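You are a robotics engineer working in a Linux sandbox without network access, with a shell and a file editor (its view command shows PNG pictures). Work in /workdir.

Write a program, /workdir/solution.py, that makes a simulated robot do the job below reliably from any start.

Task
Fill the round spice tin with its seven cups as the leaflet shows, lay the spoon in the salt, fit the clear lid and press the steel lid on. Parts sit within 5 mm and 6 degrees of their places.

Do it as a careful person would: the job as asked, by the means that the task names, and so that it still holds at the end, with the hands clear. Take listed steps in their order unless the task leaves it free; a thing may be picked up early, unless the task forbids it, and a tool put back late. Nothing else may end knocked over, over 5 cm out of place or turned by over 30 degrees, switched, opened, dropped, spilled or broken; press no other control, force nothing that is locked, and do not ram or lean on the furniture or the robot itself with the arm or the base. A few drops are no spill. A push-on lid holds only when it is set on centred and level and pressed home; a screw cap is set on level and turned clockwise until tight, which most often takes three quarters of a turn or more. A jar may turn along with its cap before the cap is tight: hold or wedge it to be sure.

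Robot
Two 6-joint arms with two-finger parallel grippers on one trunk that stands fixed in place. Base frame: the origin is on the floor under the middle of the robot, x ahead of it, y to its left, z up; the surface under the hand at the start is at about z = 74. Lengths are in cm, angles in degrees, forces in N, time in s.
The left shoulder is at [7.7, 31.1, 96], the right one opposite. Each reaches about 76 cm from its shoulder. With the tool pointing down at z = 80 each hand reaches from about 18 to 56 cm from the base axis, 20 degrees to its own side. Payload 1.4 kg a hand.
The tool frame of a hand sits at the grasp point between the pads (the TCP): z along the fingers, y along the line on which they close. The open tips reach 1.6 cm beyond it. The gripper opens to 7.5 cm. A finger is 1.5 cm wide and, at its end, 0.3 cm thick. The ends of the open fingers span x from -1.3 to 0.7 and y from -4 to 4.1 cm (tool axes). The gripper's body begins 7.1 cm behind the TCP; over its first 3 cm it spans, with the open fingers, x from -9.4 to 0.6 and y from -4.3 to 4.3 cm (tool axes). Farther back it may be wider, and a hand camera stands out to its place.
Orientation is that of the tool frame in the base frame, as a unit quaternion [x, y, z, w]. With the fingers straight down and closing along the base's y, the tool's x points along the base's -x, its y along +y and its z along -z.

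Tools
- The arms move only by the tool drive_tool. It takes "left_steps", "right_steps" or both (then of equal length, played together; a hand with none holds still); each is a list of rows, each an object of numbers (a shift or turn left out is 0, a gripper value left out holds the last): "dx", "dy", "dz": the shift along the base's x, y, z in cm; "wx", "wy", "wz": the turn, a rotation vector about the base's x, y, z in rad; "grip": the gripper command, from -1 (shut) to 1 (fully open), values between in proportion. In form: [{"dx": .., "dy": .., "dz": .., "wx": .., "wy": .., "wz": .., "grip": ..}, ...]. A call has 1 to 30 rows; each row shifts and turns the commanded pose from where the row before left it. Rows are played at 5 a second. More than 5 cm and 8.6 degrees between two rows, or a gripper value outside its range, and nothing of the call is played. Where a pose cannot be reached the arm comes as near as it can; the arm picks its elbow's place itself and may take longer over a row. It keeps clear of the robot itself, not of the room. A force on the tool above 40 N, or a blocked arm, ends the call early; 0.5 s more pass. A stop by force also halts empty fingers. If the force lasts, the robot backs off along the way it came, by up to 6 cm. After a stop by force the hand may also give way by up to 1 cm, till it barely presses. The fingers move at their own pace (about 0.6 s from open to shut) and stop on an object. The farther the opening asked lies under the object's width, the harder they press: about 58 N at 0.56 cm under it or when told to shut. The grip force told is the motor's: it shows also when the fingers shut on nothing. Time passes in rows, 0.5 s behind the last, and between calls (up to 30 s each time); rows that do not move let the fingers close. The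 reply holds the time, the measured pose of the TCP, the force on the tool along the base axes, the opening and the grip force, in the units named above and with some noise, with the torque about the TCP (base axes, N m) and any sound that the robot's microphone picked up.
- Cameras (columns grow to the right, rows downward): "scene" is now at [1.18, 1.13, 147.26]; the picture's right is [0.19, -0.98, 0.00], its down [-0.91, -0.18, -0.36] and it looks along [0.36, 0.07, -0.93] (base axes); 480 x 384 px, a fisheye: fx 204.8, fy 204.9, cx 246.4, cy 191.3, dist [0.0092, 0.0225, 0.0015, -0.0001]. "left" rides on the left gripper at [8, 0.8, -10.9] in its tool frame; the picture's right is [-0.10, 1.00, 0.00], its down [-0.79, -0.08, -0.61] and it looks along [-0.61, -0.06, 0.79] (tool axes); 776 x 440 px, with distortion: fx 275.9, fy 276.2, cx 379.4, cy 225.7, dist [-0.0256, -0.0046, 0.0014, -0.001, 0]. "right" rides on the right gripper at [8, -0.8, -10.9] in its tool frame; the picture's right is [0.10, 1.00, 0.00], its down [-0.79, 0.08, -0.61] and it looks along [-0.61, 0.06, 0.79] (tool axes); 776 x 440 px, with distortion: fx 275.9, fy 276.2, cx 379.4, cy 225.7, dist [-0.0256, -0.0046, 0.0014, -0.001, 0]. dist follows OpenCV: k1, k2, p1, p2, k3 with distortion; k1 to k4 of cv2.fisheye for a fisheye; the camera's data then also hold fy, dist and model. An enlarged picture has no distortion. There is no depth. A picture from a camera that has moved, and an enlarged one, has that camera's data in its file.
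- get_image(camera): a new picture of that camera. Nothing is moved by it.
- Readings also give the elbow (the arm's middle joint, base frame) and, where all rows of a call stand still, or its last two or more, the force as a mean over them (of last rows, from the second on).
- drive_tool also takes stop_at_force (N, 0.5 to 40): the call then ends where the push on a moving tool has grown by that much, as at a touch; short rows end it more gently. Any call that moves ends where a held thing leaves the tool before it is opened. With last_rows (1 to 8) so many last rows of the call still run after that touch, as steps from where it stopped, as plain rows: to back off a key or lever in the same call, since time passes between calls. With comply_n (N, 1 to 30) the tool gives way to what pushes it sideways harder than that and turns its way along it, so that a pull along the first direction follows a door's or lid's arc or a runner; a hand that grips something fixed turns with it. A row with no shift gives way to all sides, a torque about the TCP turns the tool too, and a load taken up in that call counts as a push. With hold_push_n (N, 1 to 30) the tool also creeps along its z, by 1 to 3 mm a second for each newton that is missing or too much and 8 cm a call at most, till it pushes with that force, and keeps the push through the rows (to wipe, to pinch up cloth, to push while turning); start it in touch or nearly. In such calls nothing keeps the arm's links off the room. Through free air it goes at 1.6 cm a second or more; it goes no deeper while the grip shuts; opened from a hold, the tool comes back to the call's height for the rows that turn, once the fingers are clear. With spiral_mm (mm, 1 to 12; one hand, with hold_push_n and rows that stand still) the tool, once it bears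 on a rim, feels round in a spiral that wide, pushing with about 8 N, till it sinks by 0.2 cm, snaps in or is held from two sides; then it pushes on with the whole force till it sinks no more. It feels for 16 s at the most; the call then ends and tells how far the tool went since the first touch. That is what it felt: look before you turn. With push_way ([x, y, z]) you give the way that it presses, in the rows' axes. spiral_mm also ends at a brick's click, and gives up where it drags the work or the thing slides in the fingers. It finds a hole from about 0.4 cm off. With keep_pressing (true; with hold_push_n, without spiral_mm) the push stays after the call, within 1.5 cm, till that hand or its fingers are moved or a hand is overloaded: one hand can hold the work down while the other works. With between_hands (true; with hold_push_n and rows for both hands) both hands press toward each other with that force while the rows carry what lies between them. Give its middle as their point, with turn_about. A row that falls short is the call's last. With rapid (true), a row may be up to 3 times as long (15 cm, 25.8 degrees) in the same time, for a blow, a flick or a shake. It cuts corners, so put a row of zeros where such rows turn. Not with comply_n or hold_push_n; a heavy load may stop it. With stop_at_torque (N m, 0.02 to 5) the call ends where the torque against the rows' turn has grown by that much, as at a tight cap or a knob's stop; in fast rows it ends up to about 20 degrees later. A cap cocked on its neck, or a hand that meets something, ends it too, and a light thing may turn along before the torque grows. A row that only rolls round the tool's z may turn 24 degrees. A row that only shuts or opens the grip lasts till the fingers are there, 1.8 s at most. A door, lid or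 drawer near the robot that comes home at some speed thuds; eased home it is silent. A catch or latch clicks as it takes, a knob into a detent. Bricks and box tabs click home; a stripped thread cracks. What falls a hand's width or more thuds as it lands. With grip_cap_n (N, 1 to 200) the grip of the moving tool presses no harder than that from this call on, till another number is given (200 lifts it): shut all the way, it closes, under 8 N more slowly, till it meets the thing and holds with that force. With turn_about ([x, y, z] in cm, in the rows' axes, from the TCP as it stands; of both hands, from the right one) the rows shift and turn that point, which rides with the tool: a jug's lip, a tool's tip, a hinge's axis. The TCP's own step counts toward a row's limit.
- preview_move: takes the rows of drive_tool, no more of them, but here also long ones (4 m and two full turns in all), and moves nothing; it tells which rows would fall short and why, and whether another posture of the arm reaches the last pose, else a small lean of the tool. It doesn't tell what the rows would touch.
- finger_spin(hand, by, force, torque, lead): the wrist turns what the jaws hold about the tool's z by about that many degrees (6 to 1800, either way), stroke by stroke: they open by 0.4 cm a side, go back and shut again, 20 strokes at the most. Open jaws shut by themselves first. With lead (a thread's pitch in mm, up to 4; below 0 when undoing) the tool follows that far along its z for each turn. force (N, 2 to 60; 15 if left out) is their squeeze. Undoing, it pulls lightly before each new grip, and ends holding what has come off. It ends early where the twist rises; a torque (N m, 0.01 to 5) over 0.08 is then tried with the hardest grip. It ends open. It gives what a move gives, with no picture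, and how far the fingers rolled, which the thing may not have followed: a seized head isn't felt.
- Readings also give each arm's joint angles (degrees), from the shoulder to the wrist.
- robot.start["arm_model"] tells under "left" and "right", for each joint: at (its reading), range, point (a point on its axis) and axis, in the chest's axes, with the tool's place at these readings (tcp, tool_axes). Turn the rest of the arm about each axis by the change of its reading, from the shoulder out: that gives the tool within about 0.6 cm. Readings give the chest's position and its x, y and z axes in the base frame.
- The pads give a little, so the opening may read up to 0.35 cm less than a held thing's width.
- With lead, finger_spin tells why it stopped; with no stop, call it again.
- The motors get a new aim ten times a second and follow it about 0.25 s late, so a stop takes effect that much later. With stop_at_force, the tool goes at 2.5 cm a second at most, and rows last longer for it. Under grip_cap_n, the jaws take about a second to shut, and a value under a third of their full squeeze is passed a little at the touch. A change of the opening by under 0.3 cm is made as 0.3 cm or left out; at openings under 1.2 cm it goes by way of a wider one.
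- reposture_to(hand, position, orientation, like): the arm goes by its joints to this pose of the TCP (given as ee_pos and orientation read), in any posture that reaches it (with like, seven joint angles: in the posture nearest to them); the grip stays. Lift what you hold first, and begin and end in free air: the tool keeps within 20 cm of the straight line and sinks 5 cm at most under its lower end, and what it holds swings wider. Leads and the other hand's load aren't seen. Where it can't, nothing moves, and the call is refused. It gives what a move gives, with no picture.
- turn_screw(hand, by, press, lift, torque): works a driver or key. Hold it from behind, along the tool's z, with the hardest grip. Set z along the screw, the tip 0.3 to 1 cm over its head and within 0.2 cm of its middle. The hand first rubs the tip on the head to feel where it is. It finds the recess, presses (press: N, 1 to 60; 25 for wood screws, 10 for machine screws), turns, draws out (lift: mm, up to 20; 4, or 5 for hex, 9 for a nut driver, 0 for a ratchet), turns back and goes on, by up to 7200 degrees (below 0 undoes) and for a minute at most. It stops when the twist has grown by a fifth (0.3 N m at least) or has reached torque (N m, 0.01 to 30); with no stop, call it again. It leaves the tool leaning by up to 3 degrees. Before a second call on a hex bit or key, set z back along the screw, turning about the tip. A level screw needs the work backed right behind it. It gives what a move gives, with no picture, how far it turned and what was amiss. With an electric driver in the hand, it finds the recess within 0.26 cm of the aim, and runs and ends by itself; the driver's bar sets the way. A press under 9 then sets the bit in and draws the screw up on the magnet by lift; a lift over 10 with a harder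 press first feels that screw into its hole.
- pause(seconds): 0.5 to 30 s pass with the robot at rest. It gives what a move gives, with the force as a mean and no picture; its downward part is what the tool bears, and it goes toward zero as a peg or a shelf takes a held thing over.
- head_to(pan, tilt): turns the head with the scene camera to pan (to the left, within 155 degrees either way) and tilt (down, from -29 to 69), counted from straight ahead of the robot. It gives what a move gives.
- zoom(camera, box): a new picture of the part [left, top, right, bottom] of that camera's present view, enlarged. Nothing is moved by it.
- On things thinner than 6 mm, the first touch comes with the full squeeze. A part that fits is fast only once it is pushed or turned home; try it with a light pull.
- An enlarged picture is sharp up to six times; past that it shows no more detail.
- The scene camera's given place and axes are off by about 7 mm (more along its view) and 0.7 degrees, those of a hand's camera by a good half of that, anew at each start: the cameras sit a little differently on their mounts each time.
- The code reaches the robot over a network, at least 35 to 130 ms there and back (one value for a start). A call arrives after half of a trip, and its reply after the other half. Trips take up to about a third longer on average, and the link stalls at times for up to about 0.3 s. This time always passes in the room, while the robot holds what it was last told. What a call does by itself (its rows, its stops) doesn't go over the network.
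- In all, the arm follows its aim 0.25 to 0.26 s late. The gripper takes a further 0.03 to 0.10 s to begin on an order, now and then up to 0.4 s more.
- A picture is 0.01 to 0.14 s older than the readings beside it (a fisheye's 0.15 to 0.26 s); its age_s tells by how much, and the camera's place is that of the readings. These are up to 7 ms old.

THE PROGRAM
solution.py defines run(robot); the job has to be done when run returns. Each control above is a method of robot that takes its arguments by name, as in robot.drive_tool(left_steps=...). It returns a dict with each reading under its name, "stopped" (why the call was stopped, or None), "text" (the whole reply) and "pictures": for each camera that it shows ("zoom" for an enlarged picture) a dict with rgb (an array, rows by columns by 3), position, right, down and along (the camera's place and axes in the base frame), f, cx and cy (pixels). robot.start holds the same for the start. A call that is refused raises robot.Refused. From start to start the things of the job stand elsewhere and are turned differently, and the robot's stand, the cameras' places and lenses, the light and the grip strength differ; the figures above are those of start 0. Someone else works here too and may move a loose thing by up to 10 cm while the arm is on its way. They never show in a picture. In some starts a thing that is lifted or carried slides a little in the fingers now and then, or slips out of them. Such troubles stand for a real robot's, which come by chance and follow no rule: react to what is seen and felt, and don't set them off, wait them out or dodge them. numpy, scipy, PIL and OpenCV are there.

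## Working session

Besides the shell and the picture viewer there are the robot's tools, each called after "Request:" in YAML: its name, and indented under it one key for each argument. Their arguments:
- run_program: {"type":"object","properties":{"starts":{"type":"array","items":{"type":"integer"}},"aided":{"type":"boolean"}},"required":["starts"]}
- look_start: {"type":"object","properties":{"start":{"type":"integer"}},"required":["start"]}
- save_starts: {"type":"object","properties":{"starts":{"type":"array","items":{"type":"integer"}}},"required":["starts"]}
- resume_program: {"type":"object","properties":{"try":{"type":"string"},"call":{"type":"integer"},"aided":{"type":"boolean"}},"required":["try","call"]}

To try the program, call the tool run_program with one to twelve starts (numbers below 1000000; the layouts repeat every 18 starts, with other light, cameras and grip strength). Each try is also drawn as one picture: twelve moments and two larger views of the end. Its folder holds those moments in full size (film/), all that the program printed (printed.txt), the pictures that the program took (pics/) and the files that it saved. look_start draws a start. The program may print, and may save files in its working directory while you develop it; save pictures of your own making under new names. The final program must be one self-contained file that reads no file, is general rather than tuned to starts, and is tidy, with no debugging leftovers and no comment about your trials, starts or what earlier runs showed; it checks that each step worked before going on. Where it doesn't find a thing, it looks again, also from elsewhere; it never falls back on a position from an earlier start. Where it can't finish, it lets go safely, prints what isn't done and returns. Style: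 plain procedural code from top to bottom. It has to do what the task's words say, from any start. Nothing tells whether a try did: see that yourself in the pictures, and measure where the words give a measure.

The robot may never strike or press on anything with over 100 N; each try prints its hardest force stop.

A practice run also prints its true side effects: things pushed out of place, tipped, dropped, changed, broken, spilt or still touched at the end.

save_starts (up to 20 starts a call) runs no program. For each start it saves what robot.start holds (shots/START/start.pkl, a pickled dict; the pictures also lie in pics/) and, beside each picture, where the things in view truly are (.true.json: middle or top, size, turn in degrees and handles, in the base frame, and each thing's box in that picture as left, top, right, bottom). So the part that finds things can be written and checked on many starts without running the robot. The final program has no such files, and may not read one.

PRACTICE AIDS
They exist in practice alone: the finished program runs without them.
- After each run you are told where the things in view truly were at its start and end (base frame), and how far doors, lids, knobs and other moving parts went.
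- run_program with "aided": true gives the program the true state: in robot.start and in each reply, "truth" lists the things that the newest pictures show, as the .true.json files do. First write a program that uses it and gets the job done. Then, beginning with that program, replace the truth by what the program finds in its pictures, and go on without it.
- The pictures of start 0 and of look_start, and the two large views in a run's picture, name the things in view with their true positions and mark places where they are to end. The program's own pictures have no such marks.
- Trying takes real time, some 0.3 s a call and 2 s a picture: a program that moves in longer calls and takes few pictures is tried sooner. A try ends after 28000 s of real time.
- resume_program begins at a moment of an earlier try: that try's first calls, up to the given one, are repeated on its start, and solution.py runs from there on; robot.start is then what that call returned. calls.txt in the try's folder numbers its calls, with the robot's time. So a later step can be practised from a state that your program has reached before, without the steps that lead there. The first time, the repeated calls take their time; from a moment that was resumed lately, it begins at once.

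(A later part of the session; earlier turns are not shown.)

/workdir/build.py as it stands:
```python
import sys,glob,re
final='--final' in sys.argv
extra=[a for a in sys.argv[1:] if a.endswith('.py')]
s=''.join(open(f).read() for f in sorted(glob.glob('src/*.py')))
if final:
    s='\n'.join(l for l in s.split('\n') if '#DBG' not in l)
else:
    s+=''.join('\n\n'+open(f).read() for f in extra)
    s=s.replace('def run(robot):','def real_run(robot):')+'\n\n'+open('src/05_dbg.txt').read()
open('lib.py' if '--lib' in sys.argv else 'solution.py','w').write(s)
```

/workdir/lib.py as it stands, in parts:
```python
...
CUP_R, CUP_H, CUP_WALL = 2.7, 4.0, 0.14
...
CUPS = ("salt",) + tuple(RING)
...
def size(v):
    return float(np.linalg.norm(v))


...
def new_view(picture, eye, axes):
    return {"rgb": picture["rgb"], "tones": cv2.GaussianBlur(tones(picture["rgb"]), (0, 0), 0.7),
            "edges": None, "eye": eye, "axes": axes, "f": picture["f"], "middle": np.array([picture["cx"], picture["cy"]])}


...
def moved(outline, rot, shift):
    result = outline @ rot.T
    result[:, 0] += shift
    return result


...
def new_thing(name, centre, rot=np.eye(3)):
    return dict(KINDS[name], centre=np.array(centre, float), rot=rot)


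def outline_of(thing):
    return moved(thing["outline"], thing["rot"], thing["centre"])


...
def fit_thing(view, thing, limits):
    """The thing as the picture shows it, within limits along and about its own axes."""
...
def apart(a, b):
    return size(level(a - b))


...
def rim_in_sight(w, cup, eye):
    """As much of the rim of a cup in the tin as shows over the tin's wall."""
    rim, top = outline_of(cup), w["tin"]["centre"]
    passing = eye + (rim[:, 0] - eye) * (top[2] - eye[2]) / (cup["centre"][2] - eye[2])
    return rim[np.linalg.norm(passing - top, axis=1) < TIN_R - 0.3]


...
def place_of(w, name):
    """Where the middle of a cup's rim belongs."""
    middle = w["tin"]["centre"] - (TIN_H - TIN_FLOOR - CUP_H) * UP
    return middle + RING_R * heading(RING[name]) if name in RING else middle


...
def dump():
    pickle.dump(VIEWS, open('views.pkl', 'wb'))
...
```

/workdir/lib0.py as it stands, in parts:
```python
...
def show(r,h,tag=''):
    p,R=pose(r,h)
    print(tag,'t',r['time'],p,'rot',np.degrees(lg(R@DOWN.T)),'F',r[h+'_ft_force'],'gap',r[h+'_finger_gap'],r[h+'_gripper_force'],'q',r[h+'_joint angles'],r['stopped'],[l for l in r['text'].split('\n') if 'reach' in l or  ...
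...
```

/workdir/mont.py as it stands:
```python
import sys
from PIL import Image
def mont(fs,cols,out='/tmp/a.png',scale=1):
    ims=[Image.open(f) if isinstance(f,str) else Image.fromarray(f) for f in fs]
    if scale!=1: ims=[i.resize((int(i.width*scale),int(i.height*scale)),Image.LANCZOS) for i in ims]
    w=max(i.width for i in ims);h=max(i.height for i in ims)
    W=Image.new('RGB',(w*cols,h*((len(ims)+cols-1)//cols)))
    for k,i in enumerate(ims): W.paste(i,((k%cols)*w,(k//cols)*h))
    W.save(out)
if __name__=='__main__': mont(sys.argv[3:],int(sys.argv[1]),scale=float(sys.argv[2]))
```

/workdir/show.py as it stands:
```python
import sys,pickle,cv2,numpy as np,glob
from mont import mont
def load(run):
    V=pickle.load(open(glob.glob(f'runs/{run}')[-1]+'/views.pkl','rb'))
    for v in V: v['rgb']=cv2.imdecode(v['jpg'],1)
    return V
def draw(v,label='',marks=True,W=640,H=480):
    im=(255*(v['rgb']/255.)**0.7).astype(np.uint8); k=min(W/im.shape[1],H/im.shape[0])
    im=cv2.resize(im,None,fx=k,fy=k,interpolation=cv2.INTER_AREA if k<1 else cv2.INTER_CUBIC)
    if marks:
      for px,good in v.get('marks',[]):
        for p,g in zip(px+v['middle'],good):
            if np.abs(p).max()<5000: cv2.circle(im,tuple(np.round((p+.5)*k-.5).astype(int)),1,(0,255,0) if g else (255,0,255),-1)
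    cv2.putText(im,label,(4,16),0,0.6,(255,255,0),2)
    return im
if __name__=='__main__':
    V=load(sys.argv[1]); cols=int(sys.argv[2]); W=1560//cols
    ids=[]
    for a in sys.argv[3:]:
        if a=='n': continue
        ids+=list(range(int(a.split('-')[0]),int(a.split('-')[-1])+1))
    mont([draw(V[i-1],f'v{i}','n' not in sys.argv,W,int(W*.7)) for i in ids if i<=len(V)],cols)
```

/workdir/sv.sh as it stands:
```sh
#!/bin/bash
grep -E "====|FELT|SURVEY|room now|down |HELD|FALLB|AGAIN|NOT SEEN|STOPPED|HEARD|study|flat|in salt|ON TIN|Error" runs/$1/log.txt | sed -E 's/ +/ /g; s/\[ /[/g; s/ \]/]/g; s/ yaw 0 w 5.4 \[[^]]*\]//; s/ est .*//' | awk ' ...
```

Request:
run_program:
  starts: [46,48,42,56]
  aided: true

```text
start 46: the program ran to its end; ended at 1747 s after 1080 calls; force stops 0; side effects: none; picture: runs/028_start46/film.png
truly, at the start (base frame, cm): round spice tin middle [35.4, -14.4, 77.4], turned -83.0 degrees; salt cup middle [32.6, 1.7, 76.6], turned -6.0 degrees; turmeric cup middle [23.1, 15.4, 76.8], turned 154.0 degrees; chilli cup middle [44.0, 25.5, 76.8], turned -90.0 degrees; fennel cup middle [44.0, 7.5, 76.8], turned -90.0 degrees; mustard cup middle [25.4, 29.8, 76.8], turned -132.0 degrees; coriander cup middle [34.1, 23.0, 76.8], turned 94.0 degrees; cumin cup middle [44.0, 16.5, 76.8], turned -90.0 degrees; little spice spoon middle [20.1, 3.9, 75.0], turned 152.0 degrees; clear inner lid middle [28.7, -58.4, 75.5], turned 85.0 degrees; spice tin lid middle [41.6, -40.2, 76.1], turned 82.0 degrees; square beech board middle [35.0, 16.5, 74.4], turned -90.0 degrees; grey drying mat middle [35.7, -47.9, 74.2], turned -98.0 degrees; spice tin leaflet middle [69.3, -15.4, 87.3], turned -96.0 degrees
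truly, at the end (base frame, cm): round spice tin middle [35.5, -14.4, 77.4], turned -83.0 degrees; salt cup middle [35.5, -14.4, 76.3], turned -8.0 degrees; turmeric cup middle [41.2, -14.5, 76.3], turned -3.0 degrees; chilli cup middle [38.4, -9.5, 76.3], turned -51.0 degrees; fennel cup middle [32.7, -9.4, 76.3], turned -120.0 degrees; mustard cup middle [29.8, -14.4, 76.3], turned -45.0 degrees; coriander cup middle [32.7, -19.3, 76.3], turned 59.0 degrees; cumin cup middle [38.3, -19.5, 76.3], turned -147.0 degrees; little spice spoon middle [19.9, 3.8, 75.0], turned 149.0 degrees; clear inner lid middle [28.7, -58.4, 75.5], turned 85.0 degrees; spice tin lid middle [41.6, -40.2, 76.1], turned 82.0 degrees; grey drying mat middle [35.7, -47.9, 74.2], turned -98.0 degrees
Not done: the spoon in the salt, the clear lid fitted, the steel lid pressed on

start 48: the program ran to its end; ended at 1712 s after 1235 calls; force stops 0; side effects: none; picture: runs/028_start48/film.png
truly, at the start (base frame, cm): round spice tin middle [37.9, -24.8, 77.4], turned -89.0 degrees; salt cup middle [35.0, -2.5, 76.8], turned -90.0 degrees; turmeric cup middle [27.9, 5.0, 76.8], turned 104.0 degrees; chilli cup middle [44.0, 15.5, 76.8], turned -90.0 degrees; fennel cup middle [44.0, -2.5, 76.8], turned -90.0 degrees; mustard cup middle [27.4, 16.0, 76.8], turned -94.0 degrees; coriander cup middle [35.9, 22.4, 76.4], turned -13.0 degrees; cumin cup middle [48.7, 7.0, 76.8], turned -34.0 degrees; little spice spoon middle [21.7, -8.1, 74.5], turned 162.0 degrees; clear inner lid middle [36.4, -68.9, 75.5], turned -113.0 degrees; spice tin lid middle [42.0, -46.5, 76.1], turned 90.0 degrees; spice tin leaflet middle [69.3, -25.3, 87.3], turned -83.0 degrees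; grey drying mat middle [37.2, -55.0, 74.2], turned -90.0 degrees; square beech board middle [35.0, 6.5, 74.4], turned -90.0 degrees
truly, at the end (base frame, cm): round spice tin middle [37.6, -24.4, 77.4], turned -90.0 degrees; salt cup middle [37.6, -24.2, 76.3], turned -140.0 degrees; turmeric cup middle [43.3, -24.5, 76.3], turned 19.0 degrees; chilli cup middle [40.6, -19.4, 76.3], turned -79.0 degrees; fennel cup middle [34.7, -19.2, 76.3], turned 131.0 degrees; mustard cup middle [31.7, -24.1, 76.3], turned -155.0 degrees; coriander cup middle [34.6, -29.4, 76.3], turned -44.0 degrees; cumin cup middle [40.5, -29.4, 76.3], turned -148.0 degrees; little spice spoon middle [37.5, -24.4, 76.9], turned -90.0 degrees; spice tin lid middle [37.6, -24.4, 81.4], turned 125.0 degrees; grey drying mat middle [37.2, -55.0, 74.2], turned -90.0 degrees
Done.

start 42: the program ran to its end; ended at 1692 s after 1350 calls; force stops 0; side effects: none; picture: runs/028_start42/film.png
truly, at the start (base frame, cm): round spice tin middle [51.7, -24.2, 77.4], turned -88.0 degrees; salt cup middle [50.0, -2.5, 76.8], turned -90.0 degrees; turmeric cup middle [41.0, 6.5, 76.8], turned -90.0 degrees; chilli cup middle [68.3, 16.8, 76.0], turned -66.0 degrees; fennel cup middle [59.0, -2.5, 76.8], turned -90.0 degrees; mustard cup middle [58.5, 4.7, 76.8], turned -100.0 degrees; coriander cup middle [51.9, 12.9, 76.8], turned -102.0 degrees; cumin cup middle [68.9, 7.4, 76.0], turned 161.0 degrees; little spice spoon middle [44.4, -8.0, 74.7], turned -1.0 degrees; clear inner lid middle [50.5, -69.0, 75.5], turned 147.0 degrees; spice tin lid middle [56.0, -46.7, 76.1], turned 178.0 degrees; square beech board middle [50.0, 6.5, 74.4], turned -90.0 degrees
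truly, at the end (base frame, cm): round spice tin middle [51.8, -24.2, 77.4], turned -88.0 degrees; salt cup middle [51.8, -24.2, 76.3], turned -111.0 degrees; turmeric cup middle [57.6, -24.3, 76.3], turned -150.0 degrees; fennel cup middle [49.0, -19.2, 76.3], turned -25.0 degrees; mustard cup middle [46.1, -24.1, 76.3], turned -144.0 degrees; coriander cup middle [49.1, -29.1, 76.3], turned -141.0 degrees; little spice spoon middle [51.8, -24.2, 76.9], turned -91.0 degrees; spice tin lid middle [51.8, -24.2, 81.4], turned -157.0 degrees
Done.

start 56: the program ran to its end; ended at 1681 s after 1386 calls; force stops 0; side effects: none; picture: runs/028_start56/film.png
truly, at the start (base frame, cm): round spice tin middle [53.5, -2.0, 77.4], turned -90.0 degrees; salt cup middle [50.0, 17.5, 76.8], turned -90.0 degrees; turmeric cup middle [41.0, 26.5, 76.8], turned -90.0 degrees; chilli cup middle [59.0, 35.5, 76.8], turned -90.0 degrees; fennel cup middle [59.0, 17.5, 76.8], turned -90.0 degrees; mustard cup middle [52.9, 43.2, 76.0], turned -12.0 degrees; coriander cup middle [41.3, 40.3, 76.8], turned -9.0 degrees; cumin cup middle [63.4, 27.3, 76.8], turned -18.0 degrees; little spice spoon middle [39.7, 12.3, 75.0], turned 157.0 degrees; clear inner lid middle [39.7, -49.3, 75.5], turned 8.0 degrees; spice tin lid middle [54.7, -24.9, 76.1], turned 91.0 degrees; square beech board middle [50.0, 26.5, 74.4], turned -90.0 degrees; grey drying mat middle [50.0, -33.4, 74.2], turned -89.0 degrees
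truly, at the end (base frame, cm): round spice tin middle [58.3, 0.8, 77.4], turned -91.0 degrees; salt cup middle [58.3, 1.0, 76.3], turned -111.0 degrees; turmeric cup middle [64.0, 0.7, 76.3], turned -87.0 degrees; fennel cup middle [55.4, 5.8, 76.3], turned -126.0 degrees; mustard cup middle [52.6, 0.8, 76.3], turned -28.0 degrees; coriander cup middle [55.4, -4.2, 76.3], turned -58.0 degrees; cumin cup middle [61.3, -4.3, 76.3], turned -66.0 degrees; little spice spoon middle [58.4, 1.1, 76.9], turned -90.0 degrees; clear inner lid middle [58.4, 0.7, 79.3], turned 69.0 degrees; spice tin lid middle [58.3, 0.8, 81.4], turned 115.0 degrees
Done.
```

```bash
cd /workdir; ./sv.sh 028_start56 200 0 150 | grep -vE "room now|down |flat|in salt" | cut -c1-135; echo; ./sv.sh 028_start46 200 0 150 | awk '/spoon/{f=1} f' | grep -vE "flat|in salt|SURVEY"
```

```text
 15.4 v1 SURVEY [53.56 -2.26 80.8] 0.74
 15.4 v1 ==== salt cup left pitch 30 room 0.60 [50.27 17.41 78.8] -15 -> [53.56 -2.26 78.6] -35 TIN
 107.9 v18 SURVEY [53.51 -2.25 80.8] 0.74 sal [0.13 -0.04] 0.57
 107.9 v18 ==== fennel cup left pitch 25 room 0.60 [59.25 17.32 78.8] -15 -> [37.01 3.58 78.] -40 STOP
 169.9 v24 SURVEY [53.57 -2.25 80.8] 0.75 sal [0.11 -0.05] 0.59
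 169.9 v24 ==== fennel cup left pitch 20 room 0.28 [37.92 4.14 78.] -40 -> [50.71 2.71 78.6] -60 TIN
 189.2 v27 NOT SEEN 0.19 [-0.27 -0.8 0.79]
 205.6 v28 SURVEY [53.54 -2.25 80.8] 0.75 sal [0.13 -0.06] 0.57
 205.6 v28 ==== fennel cup left pitch 20 room 0.28 [34.92 -2.04 78.] -50 -> [50.68 2.72 78.6] -60 TIN
 287.6 v47 SURVEY [53.55 -2.25 80.8] 0.79 sal [0.13 -0.04] 0.59 fen [0.01 -0.04] 0.69
 287.6 v47 ==== chilli cup left pitch 25 room 0.60 [59.49 35.48 78.8] 5 -> [36.99 3.65 78.] -40 STOP
 353.1 v53 SURVEY [53.54 -2.25 80.8] 0.79 sal [0.11 -0.03] 0.60 fen [0. -0.03] 0.68
 353.1 v53 ==== chilli cup right pitch 35 room 0.38 [37.46 4.22 78.] 45 -> [56.41 2.72 78.6] 45 TIN
 465.7 v79 SURVEY [53.53 -2.25 80.8] 0.84 sal [0.1 -0.03] 0.62 fen [-0.02 -0.03] 0.84 chi [0.06 0.13] 0.71
 465.7 v79 ==== turmeric cup left pitch 40 room 0.23 [41.33 26.57 78.8] -35 -> [59.28 -2.25 78.6] -30 TIN
 552.9 v99 SURVEY [53.5 -2.23 80.8] 0.82 ...4 chi [0.07 0.1] 0.96 tur [0.11 -0.08] 0.82
 552.9 v99 ==== cumin cup left pitch 40 room 0.24 [63.78 27.12 78.8] -5 -> [56.37 -7.21 79.4] -55 TIN
 634.3 v117 SURVEY [53.51 -2.23 80.8] 0.80 ... tur [0.1 -0.07] 0.89 cum [0.11 -0.14] 0.98
 634.3 v117 ==== coriander cup left pitch 15 room 0.60 [42.2 41.01 78.] 15 -> [36.85 -4.4 78.] -50 STOP
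 696.8 v122 SURVEY [53.51 -2.24 80.8] 0.80 ...tur [0.09 -0.05] 0.90 cum [0.11 -0.13] 0.96
 696.8 v122 ==== coriander cup right pitch 10 room 0.20 [37.04 -3.73 78.] 40 -> [50.65 -7.21 78.6] 60 TIN
 771.0 v138 SURVEY [53.49 -2.23 80.8] 0.83 ...um [0.13 -0.12] 0.97 cor [-0.05 -0.01] 0.92
 771.0 v138 ==== mustard cup left pitch 25 room 0.45 [53.38 43.31 78.] 15 -> [47.76 -2.23 79.4] 0 TIN
 836.6 v153 HELD UP 1.13
 846.3 v154 TIN AGAIN [-0.04 -0. 0.]
 892.5 v169 TIN AGAIN [0.02 0.01 0.]
 892.5 v169 FALLBACK
 918.5 v170 SURVEY [53.48 -2.22 80.8] 0.83 ... cum [0.13 -0.14] 0.99 cor [-0.04 -0.] 0.92
 918.5 v170 ==== salt cup left pitch 35 yaw 0 w 4.0 [0.11 0. 1.03] room 0.60 [54.09 -2.33 78.3] -25 -> [53.48 -2.22 78.3] -25 TIN
 984.4 v179 SURVEY [53.49 -2.23 80.8] 0.83 ...cum [0.12 -0.11] 0.97 cor [-0.06 0.01] 0.94
 984.4 v179 ==== fennel cup left pitch 15 yaw 0 w 4.0 [-0.02 0. 0.92] room 0.23 [50.61 3.02 78.3] -60 -> [50.62 2.74 78.3] -60 TIN
1059.3 v189 SURVEY [53.47 -2.21 80.8] 0.84 ... cum [0.12 -0.13] 0.98 cor [-0.05 -0.] 0.94
1059.3 v189 ==== mustard cup left pitch 25 room 0.45 [40.76 36.23 78.8] 10 -> [47.74 -2.21 79.4] 0 TIN
1136.7 v205 SURVEY [53.43 -2.22 80.8] 0.87 ... cor [-0.03 0.02] 0.81 mus [0.06 0.06] 1.00
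1136.7 v205 ==== turmeric cup right pitch 35 yaw 0 w 4.0 [0.11 0. 1.03] room 0.38 [59.38 -2.29 78.3] 20 -> [59.16 -2.22 78.3] 20 TIN
1216.0 v213 SURVEY [53.47 -2.21 80.8] 0.87 ...8 cor [-0.05 -0.] 0.85 mus [0.05 0.06] 1.00
1216.0 v214 SURVEY [53.45 -2.21 80.8] 0.87 ... cor [-0.03 0.01] 0.81 mus [0.07 0.05] 1.00
1216.0 v214 study left -180.00 30.00
1247.3 v215 ==== little spice spoon left pitch 35 yaw 90 w 4.4 [-0.1 1.15 1.1] room 0.42 [40.78 11.5 75.05] 155 -> [54.83 16.89 75.7] -
1287.7 v219 FELT -0.17 [0.18 0.15 1.] [-2.9, 2.0, 5.1]
1339.6 v221 SURVEY [53.47 -2.23 80.8] 0.87 ... cor [-0.04 0.03] 0.82 mus [0.06 0.06] 1.00
1339.6 v221 study left 0.00 30.00
1363.8 v222 ==== little spice spoon left pitch 45 yaw 0 w 0.8 [1.56 0. -0.46] room 0.33 [55.42 16.74 75.65] -74 -> [53.52 -1.01 77.35] 
1387.0 v227 FELT -0.03 [-0.33 1.45 1.] [-5.9, -0.1, 5.6]
1447.1 v233 SURVEY [53.49 -2.22 80.8] 0.86 ...97 cor [-0.04 0.] 0.85 mus [0.06 0.07] 1.00
1447.1 v234 ==== clear inner lid right pitch 30 yaw 0 w 2.0 [0.3 0. 2.12] room 0.60 [39.2 -49.39 74.71] -30 -> [53.44 -2.21 78.7] 60 TI
1509.6 v248 HELD UP 1.62
1521.3 v249 TIN AGAIN [0.03 -0.01 0.]
1596.6 v264 ON TIN 0.69 [0.06 -0.08 0.05] 0.50 True
1596.6 v265 ==== spice tin lid right pitch 30 yaw 0 w 2.0 [0.32 0. 2.16] room 0.60 [54.55 -25.17 75.66] 5 -> [53.55 -2.22 81.25] 30 TIN
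1650.0 v273 HEARD snap
1681.0 v274 ON TIN 0.65 [2.74 2.69 1.98] 0.39 True

 980.4 v163 ==== little spice spoon left pitch -30 yaw -180 w 0.8 [-1.91 0. 0.] room 0.36 [21.11 3.99 75.7] 151 -> [34.77 7.97 75.7] -130 STOP
1011.8 v168 FELT -0.02 [-0.17 0.21 1.] [-0.4, 0.0, 4.8]
1045.5 v169 study left -160.00 25.00
1075.4 v170 ==== little spice spoon right pitch -25 yaw -180 w 0.8 [-1.99 0. 0.17] room 0.24 [21.07 3.95 75.7] 151 -> [34.78 7.99 75.7] -30 STOP
1124.8 v173 FELT -0.13 [-0.27 0.19 1.] [0.3, -0.6, 4.9]
1158.2 v174 study left -160.00 25.00
1188.1 v175 ==== little spice spoon right pitch 35 yaw 0 w 0.8 [1.8 0. -0.16] room -0.67 [20.59 3.82 75.6] 149 -> [34.77 7.98 75.7] -35 STOP
1226.1 v176 HELD UP 8.74
1239.7 v177 study left -160.00 25.00
1269.2 v178 ==== little spice spoon left pitch -15 yaw -180 w 0.8 [-2.13 0. 0.53] room -0.53 [20.57 3.82 75.65] 149 -> [34.8 7.98 75.7] -180 STOP
1289.8 v180 NOT SEEN 0.32 [0.61 -0.44 0.37]
1310.0 v181 study left -160.00 25.00
1338.8 v182 ==== little spice spoon right pitch -10 yaw -180 w 0.8 [-2.17 0. 0.72] room -0.95 [20.73 3.69 75.65] 149 -> [35.72 -12.52 77.35] -90 TIN
1378.6 v184 NOT SEEN 0.12 [0.13 -0.21 0.02]
1400.3 v185 study left -160.00 25.00
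1428.8 v186 ==== little spice spoon right pitch 20 yaw 0 w 0.8 [2.07 0. 0.35] room -1.31 [20.55 3.82 75.6] 149 -> [34.78 7.98 75.7] -40 STOP
1464.3 v187 HELD UP 7.49
1478.0 v188 study left -160.00 25.00
1506.3 v189 ==== little spice spoon left pitch 0 yaw -180 w 0.8 [-2.2 0. 1.1] room -1.57 [20.55 3.82 75.6] 149 -> [34.74 7.95 75.7] -180 STOP
1514.5 v190 NOT SEEN 0.39 [-0.01 0.72 -0.04]
1527.1 v191 study left -160.00 25.00
1556.3 v192 ==== little spice spoon right pitch 5 yaw 0 w 0.8 [2.19 0. 0.91] room -1.83 [20.59 3.82 75.6] 149 -> [35.71 -12.53 77.35] -90 TIN
1589.3 v193 HELD UP 7.60
1603.0 v194 study left -160.00 25.00
1632.8 v195 ==== little spice spoon right pitch 5 yaw -180 w 0.8 [-2.19 0. 1.29] room -1.91 [20.55 3.82 75.65] 149 -> [35.71 -12.53 77.35] -90 TIN
1658.8 v196 NOT SEEN 0.19 [3.49 -1.02 0.72]
1672.3 v197 study left -160.00 25.00
1698.8 v198 ==== little spice spoon right pitch -10 yaw 0 w 0.8 [2.17 0. 1.48] room -2.28 [20.76 3.7 75.6] 149 -> [35.72 -12.54 77.35] -90 TIN
1732.0 v199 HELD UP 6.80
```

```bash
cd /workdir && awk '$1>1620' runs/028_start56/log.txt | sed -E 's/ +/ /g' | cut -c1-150 | tail -52
```

```text
1620.8 v268 gap 0 2.06 45.20 [1.0, -0.7, 2.0]
1620.8 v268 truth [ 54.75 -25.02 75.85] 0 91.00 tin [53.5, -2.0, 77.4]
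1622.0 v268 creep [0.14 0. 0.39] [ 2.9 -0.4 -1.4]
1623.0 v268 creep [0.66 0.04 0.57] [ 1.7 -0.1 -1.8]
1624.2 v268 creep [0.13 0.06 0.07] [ 1.2 0.3 -2.6]
1625.4 v268 creep [-0.08 -0.08 -0.07] [ 0.2 -0.3 -3.9]
1626.5 v268 creep [-0.1 0.04 -0.13] [ 0.8 0.1 -2.6]
1627.5 v268 creep [ 0. 0.01 -0.14] [ 0.5 0.1 -2.8]
1627.5 v268 truth [ 54.65 -25.02 80.15] 0 91.00 tin [53.5, -2.0, 77.4]
1627.5 v269 held [ 0.16 0. -0.08] [ 0.14 -0.01 -0. ] cover 0.77 2.06
1631.2 v270 held [0. 0.01 0. ] [-0.05 0.01 0. ] cover 0.72 2.06
1631.2 v270 go 0 [ 0.1 -0.23 0.12] 0.26
1632.5 v270 creep [-0.03 0.04 -0.36] [-1.6 -0.8 -2.9]
1632.5 v271 lid seen 0.80 tin 0.52 [-0. 0.02 -0. ]
1632.5 v271 fix [-0. 0.12 0.04] [0.12 0.35 0. ] cover 0.72
1632.5 v271 stage 6.50 0.18 est [53.57 -2.14 88.15]
1632.5 v271 truth [53.65 -2.12 88.15] 0 116.00 tin [53.5, -2.0, 77.4]
1632.5 v271 go 0 [-0.04 -0.08 0. ] 0.08
1635.5 v271 creep [-0.02 0. 0.1 ] [1.9 1.6 0. ]
1636.7 v271 creep [0.07 0.1 0.43] [ 2. 1.5 -0.5]
1637.9 v271 creep [-0.05 0.05 -0.01] [-0.4 0.2 -0.9]
1637.9 v272 lid seen 0.81 tin 0.42 [-0.01 0.01 0. ]
1637.9 v272 fix [ 0.01 -0.03 -0.03] [-0.27 -0.27 0. ] cover 0.72
1637.9 v272 stage 3.30 0.09 est [53.61 -2.31 84.52]
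1637.9 v272 truth [53.65 -2.32 84.55] 0 116.00 tin [53.5, -2.0, 77.4]
1642.8 v272 go 4 [ 0.01 0. -0.02] 0.03
1643.8 v272 creep [-0.06 0.01 -0.22] [-5.1 -2.9 -2.3]
1644.8 v272 creep [-0.06 -0.17 -0.14] [ 6.7 2.5 -0.9]
1645.8 v272 creep [-0.01 0. 0.21] [ 1.1 -0.8 -0.3]
1646.8 v272 creep [ 0.04 -0.02 -0.04] [-1.7 -1.8 -1.2]
1646.8 v273 held [-0. -0. -0.] [ 0.01 0.05 -0. ] cover 0.80 2.06
1646.8 v273 lid down [ 0.04 0.08 -0.05] [ 0.18 -0.13] [-1.7, -1.8, -1.2]
1646.8 v273 truth [53.55 -2.22 81.25] 0 116.00 tin [53.5, -2.0, 77.4]
1650.0 v273 HEARD snap
1650.0 v273 PRESS 8 [0.5, 0.9, 6.7] [-0.03 0.06 0.17]
1656.2 v273 PRESS 30 [-8.3, -4.5, 19.3] [ 4.83 2.86 -0.13]
1662.5 v273 PRESS 2 [1.7, 1.1, 4.9] [4.75 2.87 0.13]
1662.5 v273 truth [53.55 -2.22 81.15] 0 115.00 tin [58.3, 0.8, 77.4]
1664.2 v273 gap 4.00 3.97 0.00 [1.3, 1.3, 4.8]
1664.2 v273 truth [53.55 -2.22 81.15] 0 115.00 tin [58.3, 0.8, 77.4]
1665.4 v273 creep [0.3 0.14 0.4 ] [3.4 3. 3.8]
1666.4 v273 creep [0.67 0.42 0.79] [1.7 1.6 2.5]
1667.6 v273 creep [1.06 0.59 1.21] [4.4 3. 1.4]
1668.8 v273 creep [0.91 0.55 1.27] [2.4 2.2 1. ]
1670.2 v273 creep [1.17 0.68 1.34] [-0.3 0.3 -1.6]
1670.2 v273 truth [53.55 -2.22 81.15] 0 115.00 tin [58.3, 0.8, 77.4]
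1681.0 v273 gap 7.50 7.48 0.00 [0.0, -1.9, 0.1]
1681.0 v274 ON TIN 0.65 [2.74 2.69 1.98] 0.39 True
1681.0 v274 END mem 386 cpu 198.06
```

```bash
cd /workdir && awk '$1>975 && $1<1135' runs/028_start46/log.txt | grep -vE "SURVEY|cups|standing|flat|in salt"| sed -E 's/ +/ /g; s/ tin \[[^]]*\]$//' | cut -c1-120 | awk '/creep/{c++; if(c%3) next} {print}' | head -70; python3 show.py 028_start46 3 162-167 170-172
```

```text
 980.4 v163 fix [ 0.38 -0.63 -0.96] [0. 0. 0.] cover 0.86
 980.4 v163 spoon [20.13 4.49 75.13] yaw 151.04 pitch/roll [-6.08 5.1 ]
 980.4 v163 ==== little spice spoon left pitch -30 yaw -180 w 0.8 [-1.91 0. 0. ] room 0.36 [21.11 3.99 75.7 ] 151 -> [34
 989.0 v164 fix [ 0.05 -0.33 0.61] [0.66 3.22 0.29] cover 0.73
 993.1 v164 gap 2.60 2.66 0.30 [-1.0, 1.3, 0.0]
 994.1 v164 go 1 [-0.05 0.01 -0.22] 0.10
 997.9 v164 creep [ 0.09 0.05 -0.01] [ 0.8 -1. 0.4]
1000.3 v165 fix [-0.65 0.36 -0.28] [-0.8 -0.03 -1.15] cover 0.65
1000.3 v165 stage 3.50 0.64 est [20.6 4.34 78.81]
1000.3 v165 truth [21.16 4.04 75.45] 15 151.00
1002.7 v165 go 2 [-0.08 0.07 -0.01] 0.11
1002.7 v166 fix [ 0.13 0.08 -0.06] [-1.09 1.33 0.3 ] cover 0.72
1002.7 v166 stage 3.50 0.31 est [21.39 4.07 79.14]
1002.7 v166 truth [21.16 4.04 75.45] 15 151.00
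1004.1 v166 go 1 [-0.09 0. 0.07] 0.09
1005.3 v166 creep [ 0.02 -0.12 0.01] [-1. 0.9 1.1]
1006.4 v167 fix [-0.29 0.07 0.21] [0. 0.74 0.02] cover 0.72
1006.4 v167 stage 1.60 0.35 est [20.76 4.03 77.52]
1006.4 v167 truth [21.16 4.04 75.45] 15 151.00
1007.7 v167 go 1 [ 0.03 -0.03 0.04] 0.05
1007.7 v168 fix [-0.1 0. -0. ] [-0.47 0.4 -0.14] cover 0.69
1007.7 v168 stage 1.60 0.12 est [21. 4.03 77.27]
1007.7 v168 truth [21.16 4.04 75.45] 15 151.00
1011.8 v168 FELT -0.02 [-0.17 0.21 1. ] [-0.4, 0.0, 4.8]
1013.9 v168 creep [-0.02 -0.03 0.37] [ 0.4 -0.8 -1.2]
1018.1 v168 go 3 [0.05 0.03 0.1 ] 0.07
1021.4 v168 gap 0 1.87 12.90 [-1.0, 1.0, 0.2]
1021.4 v168 truth [21.16 4.04 75.45] 15 151.00
1023.2 v168 gap 2.60 2.56 0.10 [-0.8, -0.9, 0.5]
1023.2 v168 truth [21.16 4.04 75.45] 15 151.00
1024.3 v168 creep [-0.01 -0.03 -0.14] [ 0.9 -0.4 0.1]
1027.6 v168 creep [-0.06 0.11 -0.02] [ 0.4 -0.2 -0.7]
1031.3 v168 creep [-0.11 -0.01 -0.01] [-0.1 0.3 -1.2]
1032.5 v168 truth [21.16 4.04 75.45] 15 151.00
1045.5 v168 gap 7.50 7.49 0.20 [0.7, 0.7, -1.3]
1045.5 v169 study left -160.00 25.00
1075.4 v170 fix [ 0.48 -0.45 -0.78] [0. 0. 0.] cover 0.88
1075.4 v170 spoon [20.07 4.46 75.18] yaw 150.93 pitch/roll [-3.81 5.28]
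1075.4 v170 ==== little spice spoon right pitch -25 yaw -180 w 0.8 [-1.99 0. 0.17] room 0.24 [21.07 3.95 75.7 ] 151 -> [
1095.2 v170 gap 7.50 7.49 0.10 [0.3, 0.9, 0.5]
1106.6 v171 fix [ 0.63 -0.17 -0.49] [ 1.67 -0.29 -4. ] cover 0.83
1110.7 v171 gap 2.60 2.66 0.00 [-1.2, -0.7, -0.6]
1110.7 v171 go 0 [-0.36 0.44 0. ] 0.57
1113.2 v171 creep [-0. -0.08 -0.18] [-0.3 -0.4 1.2]
1116.9 v171 creep [0.08 0.13 0.1 ] [-1.8 -1.8 1.1]
1116.9 v172 fix [0.17 0.24 0.21] [-0.59 0.33 -0.05] cover 0.66
1116.9 v172 stage 3.50 0.25 est [21.16 4.17 79.35]
1116.9 v172 truth [21.18 4.03 75.45] 15 151.00
1118.2 v172 go 1 [-0.15 -0.04 0.04] 0.16
1120.7 v173 fix [-0.01 0.05 -0.02] [-0.46 0.35 0.24] cover 0.62
1120.7 v173 stage 1.60 0.16 est [20.91 3.99 77.24]
1120.7 v173 truth [21.18 4.03 75.45] 15 151.00
1124.8 v173 FELT -0.13 [-0.27 0.19 1. ] [0.3, -0.6, 4.9]
1125.9 v173 creep [0.09 0.02 0.29] [ 0.4 -0.8 1.3]
1129.0 v173 go 1 [-0.02 0.01 0.08] 0.04
1130.2 v173 creep [-0.08 0.01 -0.17] [-0.1 -1.1 1.1]
1132.5 v173 gap 0 1.73 10.90 [-0.4, 1.1, 0.7]
1132.5 v173 truth [21.06 3.89 75.45] 16 149.00
1134.3 v173 gap 2.60 2.63 0.10 [-1.1, -0.1, 0.6]
1134.3 v173 truth [21.06 3.89 75.45] 15 149.00
```

View /tmp/a.png

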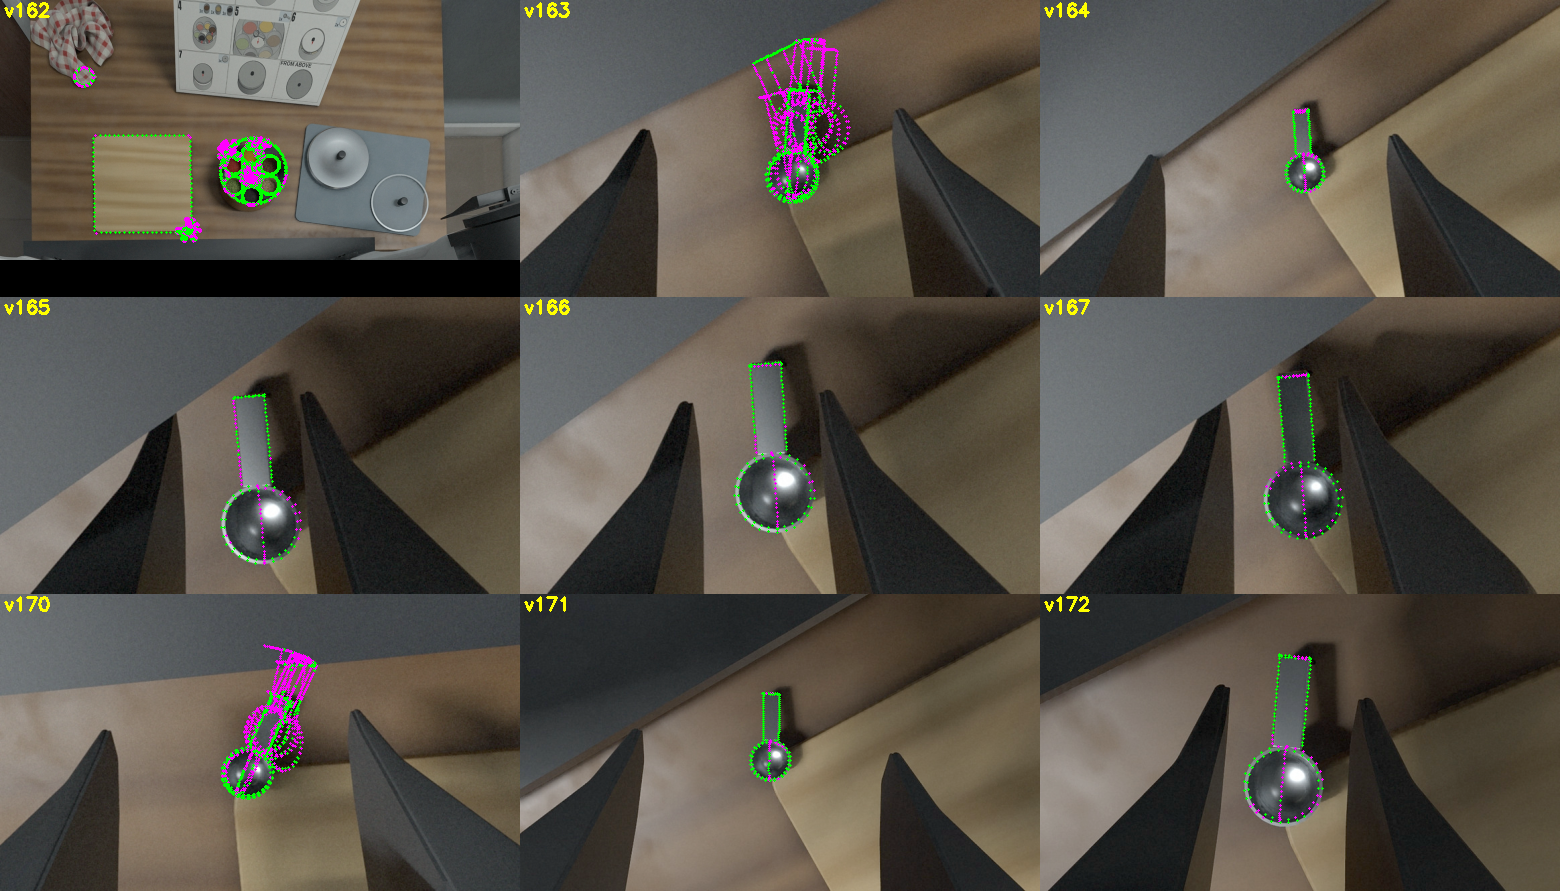

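```bash
cd /workdir && awk '$1>805 && $1<893' runs/028_start56/log.txt | grep -vE "SURVEY|cups|standing|flat|in salt"| sed -E 's/ +/ /g; s/ tin \[[^]]*\]$//; s/^ ?[0-9.]+ //' | cut -c1-100 | grep -vE " go " | head -84; python3 show.py 028_start56 3 144-152
```

```text
v144 fix [-0.4 0.23 1.79] [-0.93 -4.97 0. ] cover 0.50
v145 held [-0. -0. 0.] [ 0.01 -0.03 0. ] cover 0.91 5.32
v145 room now 0.26 short 0.95 0.00
v145 creep [ 0.17 -0.05 0.72] [ 9.7 -8.7 0.9]
v145 creep [-0.15 -0.05 -0.48] [ 2.3 -2.6 0.7]
v146 fix [ 0.11 -0.26 0.13] [ 1.04 -2.27 3.08] cover 0.31
v147 held [ 0. -0. -0.01] [-0.02 -0.03 -0. ] cover 0.95 5.32
v147 stage 7.40 0.64 est [47.89 -2.84 86.12]
v147 truth [48.89 -2.43 84.9 ] 5 -28.00
v148 fix [0.06 0.26 0.58] [-0.6 -2.47 1.15] cover 0.33
v149 held [-0. 0. 0.] [ 0.03 -0.02 -0. ] cover 0.93 5.32
v149 stage 7.40 0.31 est [47.59 -2.01 85.89]
v149 truth [48.79 -1.63 84.4 ] 7 -30.00
v150 fix [-0.43 -0.08 -0.57] [-1.48 1.06 3.55] cover 0.33
v151 held [-0. -0. 0.] [-0.04 0.01 -0. ] cover 0.94 5.32
v151 stage 7.40 0.46 est [47.5 -2.53 85.01]
v151 truth [48.29 -1.63 83.8 ] 10 -32.00
v152 fix [-0.23 0.51 0.71] [ 2.11 -2.28 -0.16] cover 0.33
v153 held [ 0. 0. -0.01] [0. 0.03 0. ] cover 0.94 5.32
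v153 stage 7.40 0.60 est [47.25 -2.01 86.18]
v153 truth [48.69 -1.33 84.5 ] 10 -36.00
v153 creep [-0. 0.04 -0.23] [-1.4 0.6 0.2]
v153 creep [ 0.2 -0.05 -1.12] [ 1.3 -0.7 0.9]
v153 HELD UP 1.13
v153 creep [ 0.14 -0.13 0.52] [-4.2 2.6 -0.4]
v153 creep [ 0.28 -0.25 0.75] [-0.1 -0.7 -0.8]
v153 creep [ 0.24 -0.21 0.17] [ 2.2 -1.1 -3.3]
v153 creep [ 0.28 -0.13 0.84] [ 1. -0.6 -1.5]
v153 creep [ 0.38 -0.22 1.38] [ 0.7 0.3 -2. ]
v153 creep [ 0.25 -0.16 1.15] [ 0.7 -0.6 -1.6]
v154 TIN AGAIN [-0.04 -0. 0. ]
v155 fix [-0.1 -0.46 -0.53] [-3.39 4.92 -0. ] cover 0.49
v156 held [ 0. -0. -0.] [ 0.12 -0.52 -0. ] cover 0.92 5.30
v156 room now 0.25 short 0.95 -5.00
v156 creep [-0.23 0.22 -0.55] [-10.9 8.4 -2. ]
v157 fix [ 0.35 -0.12 -0.06] [-1.17 1.99 0.87] cover 0.34
v158 held [-0. -0. 0.] [-0.02 -0.05 0. ] cover 0.93 5.30
v158 stage 7.40 1.00 est [48.6 -2.56 86.45]
v158 truth [49.45 -1.94 84.8 ] 8 -40.00
v159 fix [-0.03 -0.22 0. ] [ 0.11 -0.65 -1.5 ] cover 0.33
v160 held [ 0. -0. -0.] [0.02 0.03 0. ] cover 0.91 5.30
v160 stage 7.40 0.18 est [47.74 -2.4 85.88]
v160 truth [48.85 -1.74 84.4 ] 8 -41.00
v160 creep [-0. -0.11 0.31] [-3. 2.5 -1.3]
v160 creep [-0.23 0.24 -0.59] [ 4.4 -4.3 1.8]
v161 fix [-0.06 -0.63 0. ] [1.05 0.36 1.05] cover 0.37
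v162 held [ 0. -0. -0.] [ 0.06 -0.35 0. ] cover 0.93 5.30
v162 stage 4.70 1.08 est [48. -3.25 83.62]
v162 truth [48.95 -2.04 82.1 ] 7 -39.00
v163 fix [ 0.08 0.03 -0.19] [ 0.52 0.76 -0.91] cover 0.35
v164 held [ 0.01 -0. -0.01] [ 0.13 -1.31 -0. ] cover 0.93 5.30
v164 stage 4.70 0.43 est [48.1 -2.44 83.37]
v164 truth [49.05 -1.44 82.1 ] 6 -41.00
v165 fix [ 0.24 0.12 -0.51] [ 2.86 2.43 -0.72] cover 0.35
v166 held [ 0.02 -0. -0.04] [ 0.51 -3.36 0. ] cover 0.94 5.32
v166 stage 4.70 0.47 est [48.21 -2.21 82.94]
v166 truth [49.05 -1.34 82.1 ] 6 -40.00
v167 fix [ 0.38 0.13 -0.61] [ 2.18 0.51 -3.98] cover 0.45
v168 held [ 0.01 -0.01 -0.06] [ 0.82 -3.68 -0. ] cover 0.96 5.32
v168 stage 4.70 0.56 est [48.07 -1.78 82.51]
v168 truth [48.65 -1.44 82.1 ] 5 -38.00
v168 creep [ 0.46 -0.37 0.64] [-1.7 -0.3 6.1]
v168 creep [ 0.91 -0.58 1.21] [-0.5 1.1 3. ]
v168 creep [ 0.83 -0.67 1.68] [-1.1 1.2 -0.3]
v168 creep [ 0.89 -0.76 0.58] [-9.7 7. -2.3]
v168 creep [ 0.26 -0.19 0.08] [ 4.3 -1.9 0.3]
v168 creep [-0.05 -0.04 -0.16] [-9.1 7.7 -2.4]
v168 creep [ 0.01 -0.05 0.07] [-1.6 1.9 -1.4]
v169 TIN AGAIN [0.02 0.01 0. ]
v169 FALLBACK
```

View /tmp/a.png

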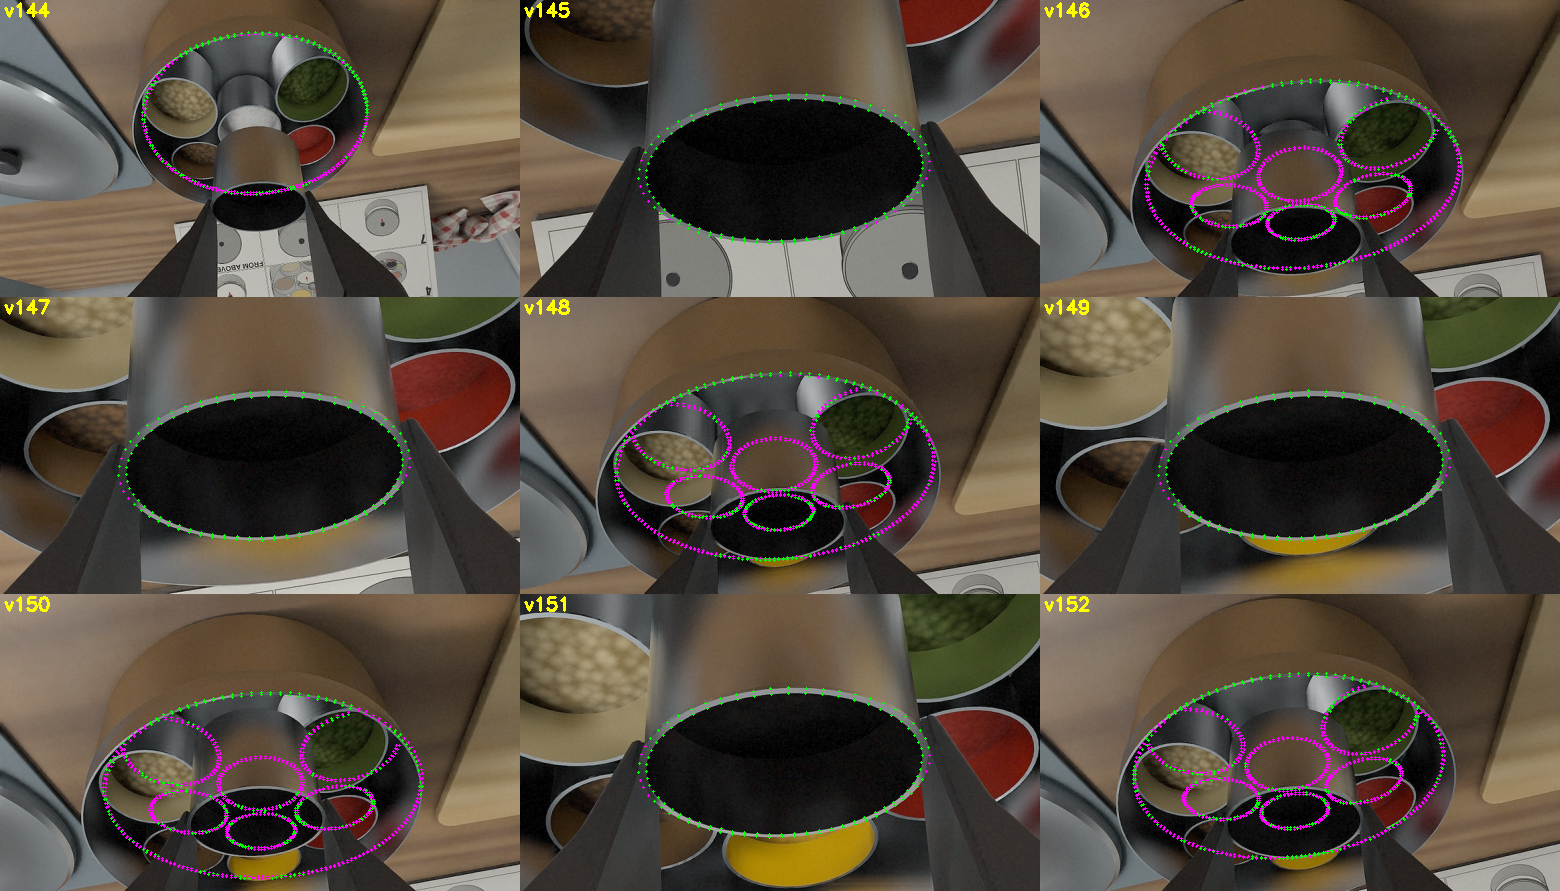

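```bash
cd /workdir && cat > t38.py <<'E'
import sys,re,glob,pickle
from lib import *
import lib,show
lib.dbg=lambda *a:None
D=[]
for f in sorted(sum([glob.glob(f'runs/{p}*/log.txt') for p in sys.argv[1:]],[])):
    run=f.split('/')[1]; V=show.load(run); L=[re.match(r'\s*[\d.]+ v(\d+)\s+(.*)',l) for l in open(f)]; L=[(int(m[1]),m[2]) for m in L if m]
    L=[x for x in L if not x[1].startswith(('creep','go ','gap','truth'))]
    for i,(v,t) in enumerate(L):
        if t.startswith('SURVEY ['):
            tin=np.array(t.split('[')[1].split(']')[0].split(),float); w={'tin':new_thing('tin',tin)}
            cups={n:place_of(w,n)+np.r_[np.array(m[1].split(),float),0] for n in CUPS for m in [re.search(n[:3]+r' \[([^]]*)\]',t)] if m}
        if t.startswith('===='): name=t.split()[1]; inside='78.3' in t.split('->')[0].split('room')[1] and ' cup' in t; first=True
        elif t.startswith('fix'):
            if (first and inside) or any(x[1].startswith('room now') for x in L[i+1:i+4]) and L[i+1][1].startswith('held'):
                P=V[v-1]; c={n:p for n,p in cups.items() if n!=name or first and inside}
                D.append(dict(run=run,v=v-1,name=name,tin=tin,cups=c,cover=float(t.split('cover')[1]),P={k:P[k] for k in ('rgb','f','middle','eye','axes')},nxt=[float(x[1].split('cover')[1]) for x in L[i+1:i+12] if x[1].startswith('fix')][:1]))
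            first=False
pickle.dump(D,open('/tmp/first.pkl','wb')); print(len(D))
print(np.percentile([d['cover'] for d in D],[0,5,25,50,90]),np.percentile([d['nxt'][0] for d in D if d['nxt']],[0,2,5,10,25,50,90]))
print([(d['run'][-2:],d['v'],d['name'],d['cover'],d['nxt']) for d in D if d['cover']<.6 or d['nxt'] and d['nxt'][0]<.5])
E
python3 build.py --lib; python3 t38.py 025 028 018
```

```text
192
[0.49 0.65 0.72 0.77 0.87] [0.31 0.47 0.51 0.54 0.63 0.7  0.79]
[('18', 216, 'coriander', 0.73, [0.49]), ('26', 139, 'mustard', 0.51, [0.47]), ('27', 114, 'coriander', 0.59, [0.51]), ('27', 144, 'mustard', 0.56, [0.56]), ('28', 136, 'coriander', 0.75, [0.42]), ('40', 139, 'coriander', 0.8, [0.47]), ('41', 6, 'salt', 0.53, [0.7]), ('46', 103, 'coriander', 0.72, [0.47]), ('56', 143, 'mustard', 0.5, [0.31]), ('56', 154, 'mustard', 0.49, [0.34])]
```

```bash
cd /workdir && cat > t39.py <<'E'
from lib import *
import lib,pickle,time,sys
from multiprocessing import Pool
D=pickle.load(open('/tmp/first.pkl','rb'))
def both(w,eye):
    tin=w['tin']; rims=[rim_in_sight(w,c,eye) for c in w['cups'].values()]
    rb=any(apart(r[:,0].mean(0),tin['centre'])>CUP_R for r in rims if len(r)>15)
    return dict(tin,outline=moved(np.concatenate([outline_of(tin)]+rims),np.eye(3),-tin['centre']),turns=np.array([1,1,rb]))
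def job(d):
    P=d['P']; view=new_view(dict(rgb=P['rgb'],f=P['f'],cx=P['middle'][0],cy=P['middle'][1]),P['eye'],P['axes'])
    w={'tin':new_thing('tin',d['tin']),'cups':{n:new_thing('cup',p) for n,p in d['cups'].items()}}
    T=both(w,P['eye']); lim=lambda r,t,th:np.r_[r,r,.7*r+.1,t*th['turns']]
    a=fit_thing(view,w['tin'],lim(3.5,8,w['tin'])); a2=fit_thing(view,dict(T,centre=a['centre'],rot=a['rot']),lim(.8,4,T))
    t0=time.time(); b=fit_thing(view,T,lim(3.5,8,T)); t=time.time()-t0; b2=fit_thing(view,b,lim(.8,4,T))
    return d['run'][-2:],d['v'],d['name'],len(d['cups']),round(a['cover'],2),round(a2['cover'],2),round(b['cover'],2),round(b2['cover'],2),round(size(a['centre']-b['centre']),2),round(t,2)
R=Pool(2).map(job,D)
for r in R:
    if r[8]>0.25 or r[7]<0.5: print(r)
print(np.percentile([r[6] for r in R],[0,2,5,25,50]),np.mean([r[9] for r in R]))
E
time python3 t39.py
```

```text
('26', 139, 'mustard', 6, 0.53, 0.71, 0.71, 0.72, 0.67, 0.85)
('27', 144, 'mustard', 6, 0.55, 0.71, 0.71, 0.71, 0.34, 1.4)
('56', 154, 'mustard', 6, 0.48, 0.34, 0.59, 0.59, 2.07, 0.28)
[0.55 0.58 0.6  0.67 0.71] 0.5282291666666666
real	2m48.208s
user	5m24.807s
sys	0m4.155s
```

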